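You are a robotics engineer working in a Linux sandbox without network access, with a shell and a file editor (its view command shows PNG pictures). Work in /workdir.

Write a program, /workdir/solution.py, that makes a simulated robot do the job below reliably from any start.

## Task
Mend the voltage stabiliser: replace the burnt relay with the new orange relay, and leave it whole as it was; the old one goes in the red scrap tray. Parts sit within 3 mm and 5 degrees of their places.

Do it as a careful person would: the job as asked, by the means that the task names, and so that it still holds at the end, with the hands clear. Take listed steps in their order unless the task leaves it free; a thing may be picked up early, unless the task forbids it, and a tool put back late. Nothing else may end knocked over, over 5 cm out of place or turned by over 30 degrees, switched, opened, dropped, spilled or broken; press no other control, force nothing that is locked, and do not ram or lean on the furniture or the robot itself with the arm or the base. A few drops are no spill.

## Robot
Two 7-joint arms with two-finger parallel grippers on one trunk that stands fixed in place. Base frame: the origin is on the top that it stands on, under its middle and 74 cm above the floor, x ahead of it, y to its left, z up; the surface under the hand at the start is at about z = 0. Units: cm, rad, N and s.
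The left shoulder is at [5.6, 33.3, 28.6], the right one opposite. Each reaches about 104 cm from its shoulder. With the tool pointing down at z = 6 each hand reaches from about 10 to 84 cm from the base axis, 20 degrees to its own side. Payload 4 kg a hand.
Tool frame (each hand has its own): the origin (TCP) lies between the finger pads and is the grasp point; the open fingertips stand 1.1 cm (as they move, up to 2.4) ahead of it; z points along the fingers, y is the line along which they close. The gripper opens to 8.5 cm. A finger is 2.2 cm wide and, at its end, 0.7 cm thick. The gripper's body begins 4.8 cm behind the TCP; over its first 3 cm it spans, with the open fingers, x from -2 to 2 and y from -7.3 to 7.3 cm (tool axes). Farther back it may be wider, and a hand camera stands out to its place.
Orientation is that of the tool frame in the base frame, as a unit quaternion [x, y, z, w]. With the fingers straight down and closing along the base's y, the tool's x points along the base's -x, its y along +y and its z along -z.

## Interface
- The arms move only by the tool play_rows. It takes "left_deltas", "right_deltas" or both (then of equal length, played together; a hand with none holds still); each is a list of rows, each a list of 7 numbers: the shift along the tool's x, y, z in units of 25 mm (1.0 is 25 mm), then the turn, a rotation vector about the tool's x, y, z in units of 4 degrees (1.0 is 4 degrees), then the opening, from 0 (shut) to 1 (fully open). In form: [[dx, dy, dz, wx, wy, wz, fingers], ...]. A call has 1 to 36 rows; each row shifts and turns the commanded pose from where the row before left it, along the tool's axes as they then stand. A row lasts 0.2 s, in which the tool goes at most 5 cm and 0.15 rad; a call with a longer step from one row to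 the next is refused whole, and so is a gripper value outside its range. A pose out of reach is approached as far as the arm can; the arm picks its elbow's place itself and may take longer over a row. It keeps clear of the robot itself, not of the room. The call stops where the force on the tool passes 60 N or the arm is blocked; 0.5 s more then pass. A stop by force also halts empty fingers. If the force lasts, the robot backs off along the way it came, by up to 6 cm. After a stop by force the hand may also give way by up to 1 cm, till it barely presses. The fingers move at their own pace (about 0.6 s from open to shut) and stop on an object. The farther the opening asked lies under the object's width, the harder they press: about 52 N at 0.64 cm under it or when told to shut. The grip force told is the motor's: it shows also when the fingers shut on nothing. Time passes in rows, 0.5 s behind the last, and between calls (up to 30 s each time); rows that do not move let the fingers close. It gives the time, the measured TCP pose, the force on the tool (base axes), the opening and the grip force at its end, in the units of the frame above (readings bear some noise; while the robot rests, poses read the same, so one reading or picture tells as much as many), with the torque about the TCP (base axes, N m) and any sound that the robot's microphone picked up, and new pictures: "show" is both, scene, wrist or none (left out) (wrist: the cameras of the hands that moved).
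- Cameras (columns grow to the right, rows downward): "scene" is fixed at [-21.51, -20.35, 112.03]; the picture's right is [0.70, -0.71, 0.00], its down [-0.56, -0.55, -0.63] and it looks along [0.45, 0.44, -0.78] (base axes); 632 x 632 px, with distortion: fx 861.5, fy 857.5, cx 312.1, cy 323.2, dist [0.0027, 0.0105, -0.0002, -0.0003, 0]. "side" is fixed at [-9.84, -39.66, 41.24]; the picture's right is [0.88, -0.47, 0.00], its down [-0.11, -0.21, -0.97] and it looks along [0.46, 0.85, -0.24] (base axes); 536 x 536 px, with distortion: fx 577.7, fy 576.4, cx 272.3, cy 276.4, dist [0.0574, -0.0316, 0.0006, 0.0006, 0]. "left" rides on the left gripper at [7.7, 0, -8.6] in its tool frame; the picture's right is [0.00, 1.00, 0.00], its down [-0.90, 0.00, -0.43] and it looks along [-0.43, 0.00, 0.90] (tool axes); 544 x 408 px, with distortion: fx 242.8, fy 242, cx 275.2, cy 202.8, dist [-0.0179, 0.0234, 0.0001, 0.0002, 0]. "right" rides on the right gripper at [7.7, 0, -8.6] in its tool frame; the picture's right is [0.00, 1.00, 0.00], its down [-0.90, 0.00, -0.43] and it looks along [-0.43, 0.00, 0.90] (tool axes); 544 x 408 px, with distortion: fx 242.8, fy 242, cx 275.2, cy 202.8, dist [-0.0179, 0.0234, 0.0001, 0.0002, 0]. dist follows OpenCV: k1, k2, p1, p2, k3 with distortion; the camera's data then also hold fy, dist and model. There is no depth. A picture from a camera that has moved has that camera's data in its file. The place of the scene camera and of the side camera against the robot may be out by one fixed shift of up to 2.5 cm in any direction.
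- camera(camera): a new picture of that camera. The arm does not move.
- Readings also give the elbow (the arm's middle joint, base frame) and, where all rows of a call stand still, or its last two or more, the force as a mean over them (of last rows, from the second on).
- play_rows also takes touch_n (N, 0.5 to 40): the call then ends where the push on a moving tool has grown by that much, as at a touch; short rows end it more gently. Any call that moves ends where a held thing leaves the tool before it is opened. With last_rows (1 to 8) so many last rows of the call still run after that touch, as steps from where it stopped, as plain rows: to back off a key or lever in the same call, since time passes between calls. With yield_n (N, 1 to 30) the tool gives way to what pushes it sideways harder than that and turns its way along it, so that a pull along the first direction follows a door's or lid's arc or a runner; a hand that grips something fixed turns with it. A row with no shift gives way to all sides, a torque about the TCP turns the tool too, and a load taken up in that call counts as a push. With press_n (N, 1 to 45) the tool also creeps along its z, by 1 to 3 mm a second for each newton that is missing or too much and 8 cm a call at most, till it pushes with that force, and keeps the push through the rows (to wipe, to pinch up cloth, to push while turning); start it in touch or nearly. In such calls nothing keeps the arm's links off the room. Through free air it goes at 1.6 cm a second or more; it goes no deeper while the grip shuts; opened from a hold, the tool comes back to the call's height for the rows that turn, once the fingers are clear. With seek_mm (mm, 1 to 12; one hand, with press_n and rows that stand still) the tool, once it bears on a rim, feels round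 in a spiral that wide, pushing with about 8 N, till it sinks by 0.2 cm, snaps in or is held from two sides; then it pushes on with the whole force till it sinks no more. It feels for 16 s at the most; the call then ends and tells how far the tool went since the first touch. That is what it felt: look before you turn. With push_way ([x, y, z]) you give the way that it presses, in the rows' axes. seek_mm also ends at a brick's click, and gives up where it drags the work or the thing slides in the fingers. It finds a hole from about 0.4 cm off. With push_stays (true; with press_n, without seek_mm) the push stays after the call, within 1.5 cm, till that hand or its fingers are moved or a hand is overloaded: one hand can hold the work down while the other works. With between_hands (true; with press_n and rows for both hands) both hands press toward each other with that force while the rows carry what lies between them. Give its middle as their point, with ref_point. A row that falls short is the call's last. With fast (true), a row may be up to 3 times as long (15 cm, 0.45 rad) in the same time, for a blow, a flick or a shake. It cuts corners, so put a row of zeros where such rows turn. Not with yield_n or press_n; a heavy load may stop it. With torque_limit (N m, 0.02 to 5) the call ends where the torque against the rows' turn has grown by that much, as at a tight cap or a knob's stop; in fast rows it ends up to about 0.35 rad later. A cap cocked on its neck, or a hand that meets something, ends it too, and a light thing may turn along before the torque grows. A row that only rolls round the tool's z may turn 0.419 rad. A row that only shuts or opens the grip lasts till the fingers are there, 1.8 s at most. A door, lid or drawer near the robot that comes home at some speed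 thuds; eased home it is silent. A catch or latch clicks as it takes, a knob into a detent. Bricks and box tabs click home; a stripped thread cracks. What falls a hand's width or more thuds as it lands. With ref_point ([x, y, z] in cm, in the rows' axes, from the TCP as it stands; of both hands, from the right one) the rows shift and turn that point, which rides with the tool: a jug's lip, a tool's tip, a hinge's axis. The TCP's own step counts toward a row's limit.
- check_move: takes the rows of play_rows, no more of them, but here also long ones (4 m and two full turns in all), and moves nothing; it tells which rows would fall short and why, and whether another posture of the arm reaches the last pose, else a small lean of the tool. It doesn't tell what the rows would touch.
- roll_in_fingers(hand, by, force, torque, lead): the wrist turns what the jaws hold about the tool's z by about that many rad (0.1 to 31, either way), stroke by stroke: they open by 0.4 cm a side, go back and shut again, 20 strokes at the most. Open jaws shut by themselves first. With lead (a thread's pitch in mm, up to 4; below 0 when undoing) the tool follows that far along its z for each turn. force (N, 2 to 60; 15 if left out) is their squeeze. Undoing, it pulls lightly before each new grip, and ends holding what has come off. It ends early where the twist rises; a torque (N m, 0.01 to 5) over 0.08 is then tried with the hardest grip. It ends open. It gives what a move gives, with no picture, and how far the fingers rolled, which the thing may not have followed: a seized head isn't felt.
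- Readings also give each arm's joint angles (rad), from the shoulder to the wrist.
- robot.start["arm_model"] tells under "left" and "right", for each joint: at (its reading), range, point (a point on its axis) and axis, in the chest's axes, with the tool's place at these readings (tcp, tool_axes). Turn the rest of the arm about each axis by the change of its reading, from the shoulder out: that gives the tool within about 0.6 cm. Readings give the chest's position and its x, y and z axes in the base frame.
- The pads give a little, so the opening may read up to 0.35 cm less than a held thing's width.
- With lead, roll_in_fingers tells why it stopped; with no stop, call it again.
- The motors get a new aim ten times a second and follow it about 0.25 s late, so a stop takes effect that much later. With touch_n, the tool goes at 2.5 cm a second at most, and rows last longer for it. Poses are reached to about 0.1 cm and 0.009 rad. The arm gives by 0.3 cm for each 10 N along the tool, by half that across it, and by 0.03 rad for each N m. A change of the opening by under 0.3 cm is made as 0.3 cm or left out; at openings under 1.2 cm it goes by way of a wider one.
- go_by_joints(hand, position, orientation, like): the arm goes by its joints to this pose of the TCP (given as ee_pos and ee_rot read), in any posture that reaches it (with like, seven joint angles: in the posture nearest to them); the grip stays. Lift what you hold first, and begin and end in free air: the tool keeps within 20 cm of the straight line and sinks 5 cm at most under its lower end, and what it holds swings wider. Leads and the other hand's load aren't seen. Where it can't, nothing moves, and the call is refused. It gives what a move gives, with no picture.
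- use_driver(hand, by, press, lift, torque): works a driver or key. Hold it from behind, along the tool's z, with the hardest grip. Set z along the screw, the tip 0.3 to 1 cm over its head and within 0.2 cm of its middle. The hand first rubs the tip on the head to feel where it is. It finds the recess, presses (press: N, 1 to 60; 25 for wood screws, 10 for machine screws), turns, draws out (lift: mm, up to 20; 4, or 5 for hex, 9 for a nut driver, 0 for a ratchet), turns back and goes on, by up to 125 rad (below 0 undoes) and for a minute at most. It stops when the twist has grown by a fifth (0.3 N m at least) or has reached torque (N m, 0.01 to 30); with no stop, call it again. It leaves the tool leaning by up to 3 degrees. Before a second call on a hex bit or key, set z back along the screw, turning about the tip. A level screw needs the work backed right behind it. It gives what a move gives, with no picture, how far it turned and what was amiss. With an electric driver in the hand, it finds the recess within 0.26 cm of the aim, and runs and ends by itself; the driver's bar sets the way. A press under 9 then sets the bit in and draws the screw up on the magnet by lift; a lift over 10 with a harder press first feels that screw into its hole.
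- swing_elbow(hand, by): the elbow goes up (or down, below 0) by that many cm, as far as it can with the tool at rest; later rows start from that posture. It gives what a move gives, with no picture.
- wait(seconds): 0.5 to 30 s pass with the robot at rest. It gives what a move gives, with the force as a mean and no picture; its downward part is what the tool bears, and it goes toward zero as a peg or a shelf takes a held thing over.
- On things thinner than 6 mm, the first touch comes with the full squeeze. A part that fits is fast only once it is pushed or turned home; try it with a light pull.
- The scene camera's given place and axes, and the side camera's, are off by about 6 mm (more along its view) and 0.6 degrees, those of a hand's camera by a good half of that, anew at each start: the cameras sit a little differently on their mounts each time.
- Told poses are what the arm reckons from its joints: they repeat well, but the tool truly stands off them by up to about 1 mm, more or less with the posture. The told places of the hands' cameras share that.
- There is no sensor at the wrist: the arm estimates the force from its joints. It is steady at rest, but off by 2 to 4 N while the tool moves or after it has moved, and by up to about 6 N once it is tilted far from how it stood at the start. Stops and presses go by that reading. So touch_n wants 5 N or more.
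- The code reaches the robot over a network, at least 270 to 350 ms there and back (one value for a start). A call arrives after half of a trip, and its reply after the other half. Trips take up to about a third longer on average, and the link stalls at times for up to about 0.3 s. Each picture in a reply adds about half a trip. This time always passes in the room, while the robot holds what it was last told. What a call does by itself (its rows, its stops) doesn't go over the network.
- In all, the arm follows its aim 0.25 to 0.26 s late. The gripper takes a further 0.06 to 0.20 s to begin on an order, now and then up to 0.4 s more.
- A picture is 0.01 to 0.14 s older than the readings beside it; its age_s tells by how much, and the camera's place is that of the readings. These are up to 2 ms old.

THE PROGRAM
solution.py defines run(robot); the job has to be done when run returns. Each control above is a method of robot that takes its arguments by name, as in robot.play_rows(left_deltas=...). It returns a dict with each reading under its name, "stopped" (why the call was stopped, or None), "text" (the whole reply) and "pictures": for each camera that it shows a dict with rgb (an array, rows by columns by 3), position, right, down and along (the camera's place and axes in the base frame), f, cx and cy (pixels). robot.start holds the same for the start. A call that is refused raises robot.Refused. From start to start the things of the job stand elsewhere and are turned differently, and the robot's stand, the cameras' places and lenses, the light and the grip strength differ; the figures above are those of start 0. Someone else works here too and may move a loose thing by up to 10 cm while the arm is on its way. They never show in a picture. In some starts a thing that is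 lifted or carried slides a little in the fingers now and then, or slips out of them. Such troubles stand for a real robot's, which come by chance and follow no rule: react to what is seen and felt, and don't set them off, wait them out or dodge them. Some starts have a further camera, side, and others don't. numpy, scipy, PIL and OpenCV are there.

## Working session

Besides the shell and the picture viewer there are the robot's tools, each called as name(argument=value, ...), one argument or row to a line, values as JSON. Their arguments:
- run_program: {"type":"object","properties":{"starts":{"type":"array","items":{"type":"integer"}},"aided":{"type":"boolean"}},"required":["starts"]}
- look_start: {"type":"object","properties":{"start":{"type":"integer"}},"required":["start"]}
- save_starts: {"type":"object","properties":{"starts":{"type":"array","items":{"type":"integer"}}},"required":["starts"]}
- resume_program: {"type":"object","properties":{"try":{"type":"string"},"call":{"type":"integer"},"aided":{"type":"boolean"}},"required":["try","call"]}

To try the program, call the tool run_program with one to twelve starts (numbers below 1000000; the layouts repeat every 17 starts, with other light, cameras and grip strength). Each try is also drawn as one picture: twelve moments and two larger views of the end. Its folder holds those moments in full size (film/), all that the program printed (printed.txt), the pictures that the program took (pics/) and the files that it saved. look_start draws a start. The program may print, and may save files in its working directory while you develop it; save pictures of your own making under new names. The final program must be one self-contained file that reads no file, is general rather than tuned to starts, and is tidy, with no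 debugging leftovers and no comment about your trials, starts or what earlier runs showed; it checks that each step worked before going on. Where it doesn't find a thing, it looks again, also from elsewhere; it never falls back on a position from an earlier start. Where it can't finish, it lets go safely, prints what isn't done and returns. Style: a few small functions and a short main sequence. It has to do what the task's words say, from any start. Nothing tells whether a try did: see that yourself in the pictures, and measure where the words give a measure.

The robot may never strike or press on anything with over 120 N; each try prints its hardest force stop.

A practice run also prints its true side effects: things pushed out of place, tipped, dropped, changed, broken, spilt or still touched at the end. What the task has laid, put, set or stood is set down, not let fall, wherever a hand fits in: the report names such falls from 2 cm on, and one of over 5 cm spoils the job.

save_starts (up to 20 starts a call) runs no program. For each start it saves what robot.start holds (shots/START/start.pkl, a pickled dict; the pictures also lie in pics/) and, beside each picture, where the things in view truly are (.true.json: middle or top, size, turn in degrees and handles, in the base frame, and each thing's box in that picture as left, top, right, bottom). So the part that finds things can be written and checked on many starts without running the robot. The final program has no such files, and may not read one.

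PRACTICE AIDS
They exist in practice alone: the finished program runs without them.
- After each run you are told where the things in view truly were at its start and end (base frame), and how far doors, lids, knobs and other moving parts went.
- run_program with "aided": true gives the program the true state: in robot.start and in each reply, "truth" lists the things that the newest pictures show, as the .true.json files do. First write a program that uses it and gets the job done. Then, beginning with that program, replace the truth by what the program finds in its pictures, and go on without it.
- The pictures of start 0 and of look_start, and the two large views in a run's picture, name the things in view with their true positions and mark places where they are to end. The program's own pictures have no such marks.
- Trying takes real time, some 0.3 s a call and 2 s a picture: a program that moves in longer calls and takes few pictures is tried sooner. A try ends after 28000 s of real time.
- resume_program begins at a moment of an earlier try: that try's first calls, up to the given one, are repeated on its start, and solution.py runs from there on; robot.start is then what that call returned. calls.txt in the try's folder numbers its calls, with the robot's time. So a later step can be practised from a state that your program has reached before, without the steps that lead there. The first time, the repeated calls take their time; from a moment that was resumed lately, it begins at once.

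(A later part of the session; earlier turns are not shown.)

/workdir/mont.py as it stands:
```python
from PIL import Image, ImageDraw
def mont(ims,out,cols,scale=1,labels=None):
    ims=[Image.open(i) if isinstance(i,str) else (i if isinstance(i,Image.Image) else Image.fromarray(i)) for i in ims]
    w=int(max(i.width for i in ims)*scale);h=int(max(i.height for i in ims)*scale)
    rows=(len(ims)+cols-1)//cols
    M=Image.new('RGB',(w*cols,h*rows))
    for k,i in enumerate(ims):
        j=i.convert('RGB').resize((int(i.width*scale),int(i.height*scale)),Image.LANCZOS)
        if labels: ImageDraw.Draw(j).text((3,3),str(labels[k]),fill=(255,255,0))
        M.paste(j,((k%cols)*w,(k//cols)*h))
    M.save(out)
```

```bash
cd /workdir; for s in 17 20 21 24 25; do echo "== $s"; grep -v "^pull\|^slid\|^grip [0-9]" runs/014_start$s/log.txt | tail -n 13 | cut -c1-200; done; echo; grep -h "^push" runs/014_start{18,19,23}/log.txt; grep -h slid runs/014_*/log.txt | tr '\n' ' '
```

```text
== 17
down None [0.82, 0.833, -0.436, 1.972, 1.201, 0.923, 0.459]
   moved orange relay [38.0, 4.1, 8.2] 150.0 0
set True [ 0.04  0.05 -0.02] [1.66, 1.318, 0.805, 1.389, 0.047, 1.272, -2.171] [3.07, -7.8, 38.69]
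   moved orange relay [38.0, 4.0, 2.2] 150.0 0
grip new relay True 5.6 2.4 [43.18 -0.74  4.33  0.21  0.  ] [24.1  20.8  11.18] [21.83 -0.59 11.18 -0.94  0.  ]
down None [0.616, 0.679, -0.166, 1.894, 0.183, 0.583, -0.379]
   moved orange relay [24.0, 20.7, 14.9] 92.0 0
push touch the force on the tool changed  None [] [-0.03  0.11  0.71] [1.5, 0.7, 0.9]
push seek None None [[0.11, -0.03, -0.24]] [0.11 0.06 0.45] [4.1, -3.9, 10.5]
push press None snap [] [ 0.07  0.03 -0.02] [-0.4, -2.3, 43.2]
   moved orange relay [24.1, 20.9, 9.1] 92.0 1
grip cover True 3.3 1.4 [17.93 -1.34  8.27 -0.23 -0.26] [24.12 20.36 15.22] [22.09 -0.61 15.22 -0.93 -0.26]
TROUBLE the left hand did not get to its place (None)
== 20
down None [1.393, 0.962, 0.183, 1.386, -0.361, 1.232, -0.257]
   moved orange relay [11.9, -12.0, 8.2] 120.0 0
set True [-0.05 -0.06 -0.02] [1.784, 1.351, -0.248, 1.014, 0.84, 1.847, -2.744] [-2.12, -7.21, 37.9]
   moved orange relay [11.9, -12.1, 2.2] 120.0 0
grip new relay True 5.3 2.4 [45.75 -1.44  4.3   0.39 -0.17] [19.38 18.41 11.15] [19.81 -0.83 11.15 -0.8  -0.17]
down None [0.86, 1.066, -1.005, 1.595, 0.827, 1.157, -1.03]
   moved orange relay [19.5, 18.8, 14.9] 87.0 0
push touch the force on the tool changed  None [] [0.03 0.05 0.82] [0.8, 0.8, 0.2]
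push seek it sank and bears again, or is None [[-0.19, -0.12, -0.31]] [-0.16 -0.08  0.52] [0.1, 0.3, -1.0]
push press None snap [] [-0.15 -0.09  0.2 ] [0.1, 5.9, 45.5]
   moved orange relay [19.4, 18.7, 9.2] 87.0 3
grip cover True 3.2 1.4 [34.04 -0.6   8.22 -0.97 -0.17] [19.38 18.4  15.17] [19.81 -0.83 15.17 -0.79 -0.17]
TROUBLE the left hand did not get to its place (None)
== 21
down None [1.012, 0.066, 0.061, 2.419, 0.15, 0.801, 0.576]
   moved clear cover [14.0, -6.0, 9.6] -90.0 0
set True [0.01 0.1  0.07] [1.36, 0.634, -0.044, 1.798, 0.072, 0.887, 0.124] [11.69, 8.8, 62.5]
   moved clear cover [14.0, -5.9, 3.8] -90.0 0
grip burnt relay True 4.6 2.4 [18.25 -0.78 11.17 -0.86 -0.26] [35.49 25.07  4.62] [30.54 -0.26  4.62 -1.33 -0.26]
down None [1.061, 0.253, 0.04, 2.438, 0.227, 0.679, 0.424]
   moved burnt relay [35.5, 25.5, 8.5] 89.0 0
set True [ 0.06 -0.06  0.  ] [0.679, 0.574, 0.248, 2.229, 0.225, 0.476, 0.923] [24.2, 18.99, 63.8]
   moved burnt relay [35.5, 25.4, 2.6] 89.0 0
grip new relay True 17.0 2.8 [31.8  -0.66  2.89 -0.26 -0.44] [35.65 11.4   2.89] [36.69 -0.63  2.89 -1.46 -0.44]
down None [0.913, 0.785, 0.262, 1.878, -0.108, 0.925, 0.319]
TROUBLE the new relay is not in the fingers
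   moved orange relay [36.9, 7.9, 1.2] -143.0 90
== 24
   moved orange relay [11.8, -11.9, 8.2] 120.0 0
   moved clear cover [32.1, 1.1, 3.8] -68.0 0
set True [-0.21  0.13 -0.01] [1.784, 1.349, -0.26, 1.028, 0.852, 1.847, -2.754] [-2.1, -7.2, 37.99]
   moved orange relay [11.8, -11.9, 2.2] 120.0 0
grip new relay True 5.0 2.4 [45.42 -1.44  4.32  0.39 -0.09] [14.73 15.46 11.17] [19.6  -1.11 11.17 -0.27 -0.09]
down None [0.855, 1.007, -0.988, 1.712, 0.899, 1.037, -1.122]
   moved orange relay [14.7, 15.7, 15.0] 101.0 1
push touch the force on the tool changed  None [] [-0.04 -0.03  0.7 ] [0.0, -1.4, -1.4]
push seek it sank and bears again, or is None [[-0.2, -0.15, -0.48]] [-0.25 -0.16  0.2 ] [2.1, 2.0, -6.4]
push press None snap [] [-0.23 -0.17  0.06] [1.1, 6.4, 44.1]
   moved orange relay [14.6, 15.5, 9.2] 101.0 3
grip cover True 3.5 1.4 [41.51 -0.89  8.22 -0.3  -0.17] [14.76 15.31 15.17] [19.75 -1.11 15.17 -0.27 -0.17]
TROUBLE the left hand did not get to its place (None)
== 25
set True [0.11 0.1  0.46] [-0.756, 0.428, 0.843, 2.477, -0.316, 0.627, 0.82] [18.5, 45.78, 66.7]
   moved clear cover [6.1, 50.0, 3.8] -120.0 0
grip burnt relay True 6.5 2.4 [16.46  0.18 11.07  1.28 -0.44] [23.3  55.71  4.52] [28.55  0.92  4.52  0.65 -0.44]
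down None [-0.108, 0.382, 0.803, 2.499, -0.639, 0.894, 0.002]
   moved burnt relay [23.3, 55.0, 8.3] 90.0 2
set True [ 0.01 -0.22  0.57] [-0.593, 0.789, 0.768, 2.049, -0.709, 1.091, 0.278] [30.59, 50.51, 57.9]
   moved burnt relay [23.3, 54.7, 2.6] 90.0 0
grip new relay True 3.4 2.8 [27.05 -0.5   2.88 -1.24 -0.52] [ 5.46 10.84  3.42] [22.16 -1.59  3.42 -1.02  1.05]
down None [0.977, 0.714, 0.073, 2.185, 0.534, 0.681, 0.335]
   moved orange relay [3.7, 9.8, 8.2] -60.0 2
set True [-0.03 -0.01  0.02] [-0.145, 1.299, -0.642, 2.456, -0.379, 0.29, 2.697] [45.89, 39.5, 40.31]
   moved orange relay [3.7, 9.8, 2.2] -60.0 0
TROUBLE the left hand finds no way to move the new relay

push touch  the force on the tool changed None [] [ 0.02 -0.06  0.68] [-0.5, 0.3, 1.7]
push seek it sank and bears again, or is snap [[0.01, 0.16, -0.61]] [0.05 0.12 0.07] [-1.0, -1.0, 1.7]
push touch  the force on the tool changed None [] [ 0.02 -0.02  0.25] [-1.2, -0.1, 2.8]
push press None snap [] [0.03 0.03 0.1 ] [-7.0, 5.1, 45.5]
push touch  the force on the tool changed None [] [-0.03  0.05  0.68] [1.2, 1.3, -2.1]
push seek it sank and bears again, or is snap [[0.01, -0.02, -0.61]] [-0.01  0.03  0.04] [-0.4, -0.3, -0.6]
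push touch  the force on the tool changed None [] [0.05 0.06 0.16] [0.5, 0.6, 1.5]
push press None snap [] [0.   0.06 0.01] [-5.0, 7.1, 45.3]
push touch the force on the tool changed  None [] [-0.01  0.06  0.68] [0.3, -2.6, -4.0]
push seek it sank and bears again, or is snap [[-0.18, -0.15, -0.58]] [-0.18 -0.1   0.1 ] [-0.4, -0.5, -0.5]
push touch  the force on the tool changed None [] [ 0.01 -0.07  0.19] [-1.0, -0.5, -0.2]
push press None snap [] [-0.05 -0.06  0.06] [-5.2, 5.2, 46.9]
slid [-0.12  0.03  0.02] 0.2 slid [-0.07  0.07  0.07] 0.3 slid [ 0.1   0.04 -0.07] 0.5 slid [ 0.04 -0.07 -0.02] 0.1 slid [0.1  0.03 0.01] 0.3 slid [0.21 0.09 0.16] 0.1 slid [ 0.   -0.04 -0.08] 0.4 slid [-0.08 -0.04 -0.05] 0.3 slid [-0.09  0.02 -0.07] 0.7 slid [0.   0.02 0.04] 0.2 slid [0.02 0.02 0.1 ] 0.3 slid [0.13 0.05 0.14] 0.2 slid [-0.04  0.01  0.06] 0.1 slid [ 0.11 -0.02 -0.06] 0.2 slid [-0.95 -0.    0.25] 179.2 slid [-0.22 -0.01 -0.13] 1.1 slid [ 0.06  0.04 -0.05] 1.1 slid [-0.08  0.02  0.01] 0.4 slid [-0.05  0.06  0.1 ] 0.4 slid [ 0.01  0.09 -0.04] 0.2 slid [ 0.11 -0.03 -0.23] 0.7 slid [ 0.02 -0.04 -0.09] 0.4 slid [-0.   -0.04  0.11] 0.3 slid [0.05 0.01 0.  ] 0.1 slid [ 0.02 -0.05 -0.01] 0.2 slid [0.03 0.08 0.05] 0.4 slid [-0.    0.02 -0.05] 0.4 slid [-0.05 -0.04  0.06] 0.8 slid [ 0.   -0.05  0.02] 1.2 slid [-0.08  0.04  0.16] 0.2 slid [-0.03  0.02  0.09] 0.4 slid [0.01 0.04 0.04] 0.3 slid [-0.    0.08  0.09] 0.1 slid [0.04 0.09 0.  ] 0.5 slid [ 0.02 -0.04 -0.01] 1.0 slid [0.06 0.05 0.41] 0.1 slid [0.24 0.09 0.15] 1.8 slid [0.17 0.03 0.38] 1.8 
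```

```bash
cd /workdir && grep -v "^pull\|^slid\|^grip [0-9]" runs/014_start24/log.txt | head -n 22 | cut -c1-200; ls runs/014_start24 runs/014_start24/pics | head -40; grep -v "^pull\|^slid\|^grip [0-9]\|^down\|^set" runs/014_start19/log.txt | cut -c1-200
```

```text
moved none
grip cover True 3.4 1.4 [19.46 -1.11 15.17 -0.27  0.  ] [32.    6.    8.12] [37.49 -0.8   8.12 -0.5   0.  ]
down None [1.044, -0.003, -0.054, 2.468, 0.002, 0.677, 0.279]
   moved clear cover [32.1, 6.0, 9.7] -75.0 0
set True [ 0.12 -0.03  0.11] [0.862, 0.501, 0.087, 2.059, -0.077, 0.581, 0.585] [19.59, 17.92, 65.39]
   moved clear cover [32.1, 6.0, 3.8] -75.0 0
grip burnt relay True 5.8 2.4 [19.88 -1.11 11.17 -0.27 -0.26] [23.73 35.    4.62] [17.85  0.11  4.62 -0.11 -0.26]
down None [1.206, 0.305, 0.031, 2.337, 0.059, 0.756, 0.15]
   moved burnt relay [23.3, 35.0, 8.5] 180.0 0
set True [ 0.01 -0.    0.05] [0.26, 0.525, 0.452, 2.473, -0.386, 0.483, 0.534] [26.81, 28.1, 64.8]
   moved burnt relay [23.3, 35.0, 2.6] -180.0 0
grip new relay True 20.5 2.8 [29.21 -0.17  2.84  0.01  0.09] [32.04 22.14  2.84] [28.22 -0.4   2.84 -1.44  0.09]
down None [0.213, 0.534, 0.075, 2.449, -0.548, 0.084, 0.553]
   moved orange relay [31.9, 21.6, 7.2] 165.0 90
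set True [0.04 0.01 0.06] [0.187, 0.553, -0.143, 2.393, -0.059, 0.195, 1.58] [27.79, 29.5, 64.38]
   moved orange relay [31.9, 21.6, 1.2] 165.0 90
grip new relay True 3.6 2.8 [28.15 -0.37  2.89  1.68 -0.44] [ 10.53 -12.85   3.3 ] [46.08 -1.47  3.3   2.    1.13]
down None [0.262, 0.689, 0.468, 2.368, -1.182, 0.759, -0.037]
   moved orange relay [11.8, -11.9, 8.2] 120.0 0
   moved clear cover [32.1, 1.1, 3.8] -68.0 0
set True [-0.21  0.13 -0.01] [1.784, 1.349, -0.26, 1.028, 0.852, 1.847, -2.754] [-2.1, -7.2, 37.99]
   moved orange relay [11.8, -11.9, 2.2] 120.0 0
runs/014_start24:
calls.txt
film
film.png
log.txt
meta.txt
pics
printed.txt
solution.py

runs/014_start24/pics:
000_left.json
000_left.png
000_right.json
000_right.png
000_scene.json
000_scene.png
000_side.json
000_side.png
004_left.json
004_left.png
006_left.json
006_left.png
009_left.json
009_left.png
011_left.json
011_left.png
014_left.json
014_left.png
017_left.json
017_left.png
021_left.json
021_left.png
031_left.json
031_left.png
039_left.json
039_left.png
043_left.json
043_left.png
054_left.json
moved none
grip cover True 3.4 1.4 [20.5  -0.69 15.22  2.16  0.17] [38.   11.7   8.17] [38.44 -0.59  8.17  2.16  0.17]
   moved clear cover [38.1, 12.1, 9.7] -90.0 0
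   moved clear cover [38.1, 12.1, 3.8] -90.0 0
grip burnt relay True 6.1 2.4 [20.42 -0.69 11.22 -0.99 -0.09] [28.43 39.93  4.67] [23.46  0.3   4.67 -0.82 -0.09]
   moved burnt relay [28.1, 40.0, 8.6] 150.0 0
   moved burnt relay [28.1, 40.0, 2.6] 150.0 0
grip new relay True 14.5 2.8 [32.72 -0.04  2.89 -2.08 -0.44] [46.   43.69  3.3 ] [41.39  0.26  3.3  -1.83  1.13]
   moved orange relay [46.1, 42.1, 8.3] 0.0 0
   moved orange relay [46.9, 48.6, 1.2] -7.0 90
grip new relay True 4.5 2.8 [43.23  0.34  2.89 -2.03 -0.44] [46.   43.69  3.3 ] [41.39  0.26  3.3  -1.83  1.13]
   moved orange relay [46.0, 42.3, 8.2] 0.0 179
   moved orange relay [44.9, 50.5, 1.2] -18.0 90
grip new relay True 6.8 2.8 [41.88  0.4   2.89 -2.29 -0.44] [44.   41.69  3.3 ] [38.97  0.22  3.3  -1.8   1.13]
   moved orange relay [43.9, 40.2, 8.0] -1.0 0
   moved orange relay [44.0, 40.4, 2.2] -6.0 0
grip new relay True 6.2 2.4 [38.42  0.19  4.3  -0.3   0.17] [21.67 20.01 11.15] [20.36 -0.69 11.15  2.16  0.17]
   moved orange relay [21.6, 20.5, 15.3] 84.0 1
push touch  the force on the tool changed None [] [-0.03  0.05  0.68] [1.2, 1.3, -2.1]
push seek it sank and bears again, or is snap [[0.01, -0.02, -0.61]] [-0.01  0.03  0.04] [-0.4, -0.3, -0.6]
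   moved orange relay [21.7, 20.4, 9.1] 84.0 1
grip cover True 3.4 1.4 [38.47 -0.58  8.22  2.16  0.17] [21.67 20.   15.17] [20.36 -0.69 15.17  2.16  0.17]
   moved clear cover [21.7, 20.3, 16.7] -96.0 0
push touch  the force on the tool changed None [] [0.05 0.06 0.16] [0.5, 0.6, 1.5]
push press None snap [] [0.   0.06 0.01] [-5.0, 7.1, 45.3]
   moved clear cover [21.7, 20.3, 10.8] -96.0 0
```

View /workdir/runs/014_start24/film.png

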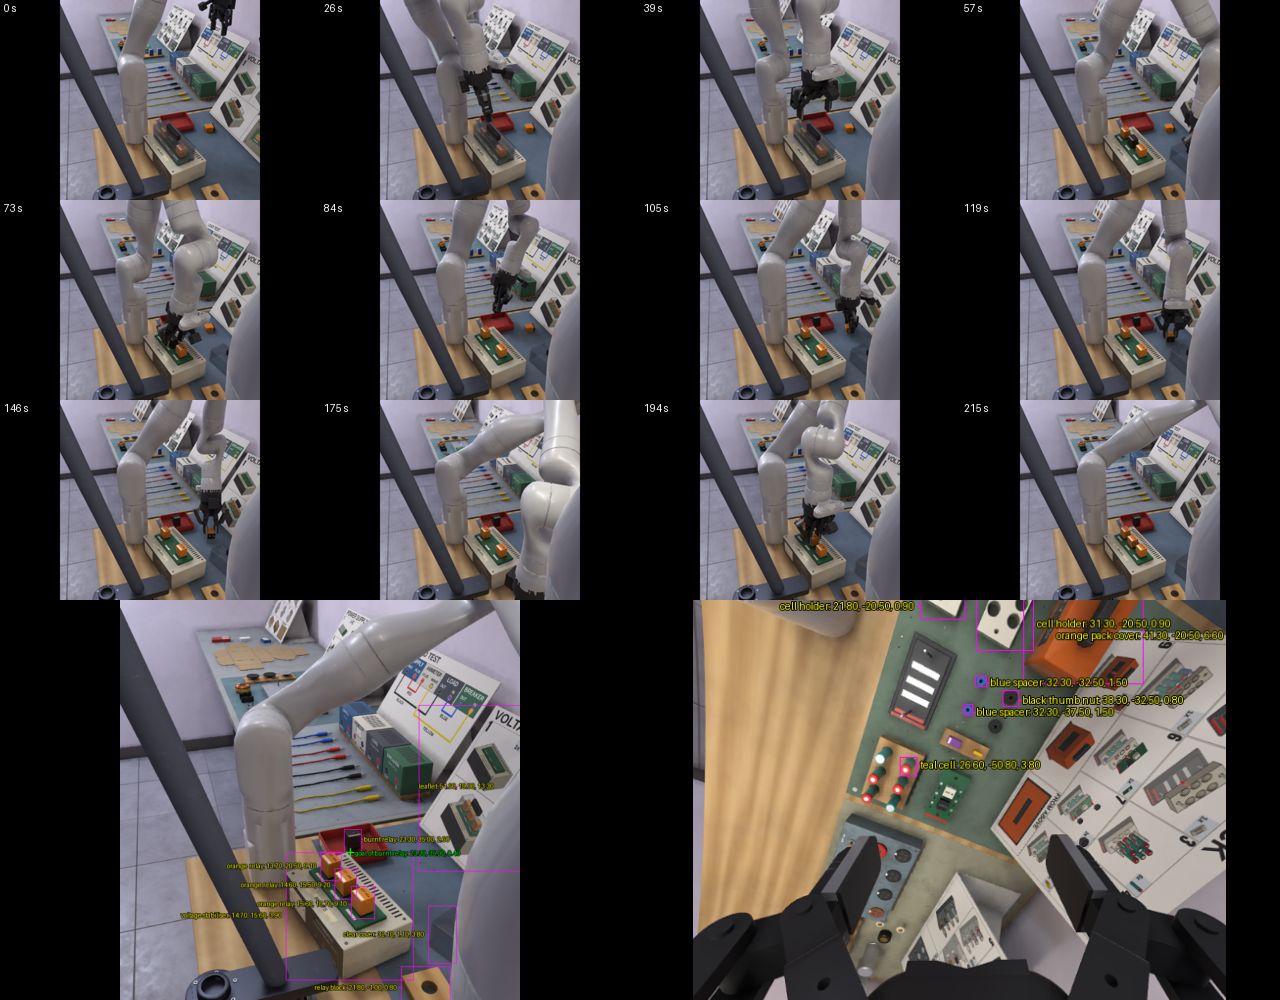

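```bash
cd /workdir && sed -n 18,44p runs/014_start19/log.txt | cut -c1-200; python - <<'E'
import glob,json
from mont import mont
fs=sorted(glob.glob('runs/014_start19/pics/*_left.png'))[1:]
tags=[json.loads(l)['tag'] for l in open('runs/014_start19/meta.txt')]
print(list(enumerate(tags)))
mont(fs[12:21],'tmp/m.png',3,0.8,tags[12:21])
E
```

```text
grip new relay True 14.5 2.8 [32.72 -0.04  2.89 -2.08 -0.44] [46.   43.69  3.3 ] [41.39  0.26  3.3  -1.83  1.13]
down None [-0.346, 1.206, -1.281, 2.358, 1.569, 1.543, 0.154]
grip 2.81 55.8 [1.1, 2.0, 0.0]
pull None None [1.4, 0.9, -1.4] [0.05 0.08 0.02]
   moved orange relay [46.1, 42.1, 8.3] 0.0 0
slid [ 0.11 -0.02 -0.06] 0.2
set True [0.1  0.05 5.46] [-1.319, 1.838, -1.761, 1.424, 0.785, 1.58, 1.426] [14.9, 72.81, 18.1]
   moved orange relay [46.9, 48.6, 1.2] -7.0 90
grip new relay True 4.5 2.8 [43.23  0.34  2.89 -2.03 -0.44] [46.   43.69  3.3 ] [41.39  0.26  3.3  -1.83  1.13]
down None [-0.778, 1.23, -1.258, 2.019, 1.588, 1.518, 0.497]
grip 2.81 55.6 [1.3, 2.1, -0.2]
pull None None [1.3, 1.9, -2.0] [-0.1   0.03 -0.1 ]
   moved orange relay [46.0, 42.3, 8.2] 0.0 179
slid [-0.95 -0.    0.25] 179.2
set True [0.06 0.11 5.66] [-1.323, 1.82, -1.73, 1.415, 0.749, 1.569, 1.447] [14.81, 73.0, 18.77]
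   moved orange relay [44.9, 50.5, 1.2] -18.0 90
grip new relay True 6.8 2.8 [41.88  0.4   2.89 -2.29 -0.44] [44.   41.69  3.3 ] [38.97  0.22  3.3  -1.8   1.13]
down None [-0.899, 1.239, -1.295, 2.166, 1.7, 1.492, 0.63]
grip 2.81 55.1 [0.6, 2.2, -0.5]
pull None None [0.7, 2.9, -0.5] [-0.05 -0.07 -0.12]
   moved orange relay [43.9, 40.2, 8.0] -1.0 0
slid [-0.22 -0.01 -0.13] 1.1
set True [-0.12  0.02  1.52] [-1.381, 1.885, -1.644, 1.511, 0.78, 1.485, 1.485] [12.4, 72.72, 16.2]
   moved orange relay [44.0, 40.4, 2.2] -6.0 0
grip new relay True 6.2 2.4 [38.42  0.19  4.3  -0.3   0.17] [21.67 20.01 11.15] [20.36 -0.69 11.15  2.16  0.17]
down None [-0.942, 0.867, -1.035, 2.199, 1.335, 0.679, -0.911]
grip 2.39 55.6 [-0.7, 0.7, 1.6]
[(0, 'survey'), (1, 'survey'), (2, 'survey'), (3, 'survey'), (4, 'study'), (5, 'study'), (6, 'pick cover'), (7, 'carry cover'), (8, 'after'), (9, 'pick burnt relay'), (10, 'carry burnt relay'), (11, 'after'), (12, 'pick new relay'), (13, 'carry new relay'), (14, 'after'), (15, 'pick new relay'), (16, 'carry new relay'), (17, 'after'), (18, 'pick new relay'), (19, 'carry new relay'), (20, 'after'), (21, 'pick new relay'), (22, 'carry new relay'), (23, 'after'), (24, 'pick cover'), (25, 'carry cover'), (26, 'after')]
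```

View /workdir/tmp/m.png

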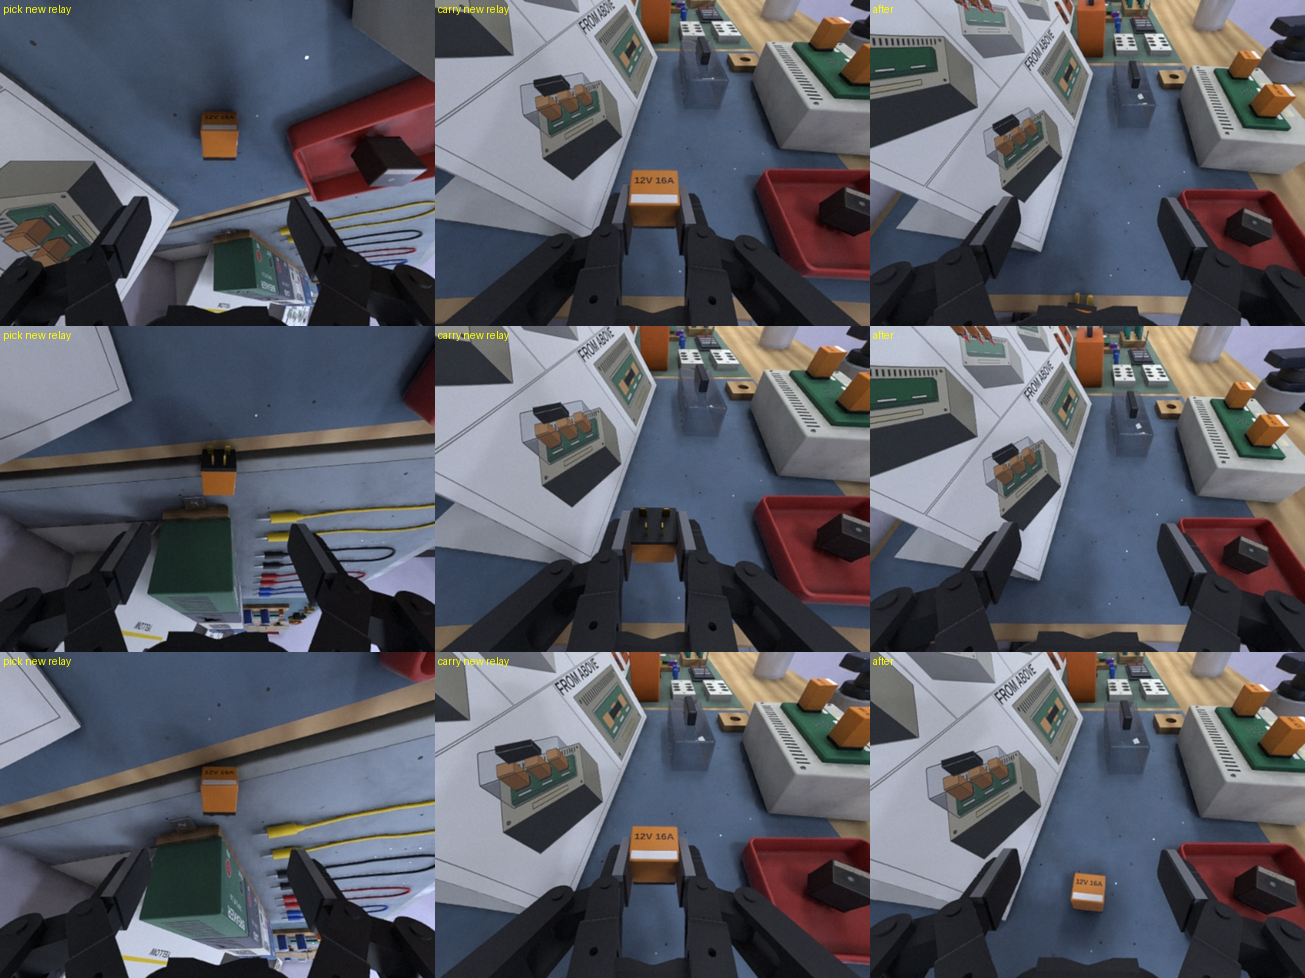

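```bash
cd /workdir && python - <<'E'
import glob,json
from mont import mont
def get(r):
    fs=sorted(glob.glob(f'runs/{r}/pics/*_left.png'))[1:]
    tags=[json.loads(l)['tag'] for l in open(f'runs/{r}/meta.txt')]
    return fs,tags
fs,tags=get('014_start23'); print(len(tags))
mont(fs[:12],'tmp/m.png',3,0.85,tags[:12])
mont(fs[12:21],'tmp/m2.png',3,0.85,tags[12:21])
E
```

```text
21
```

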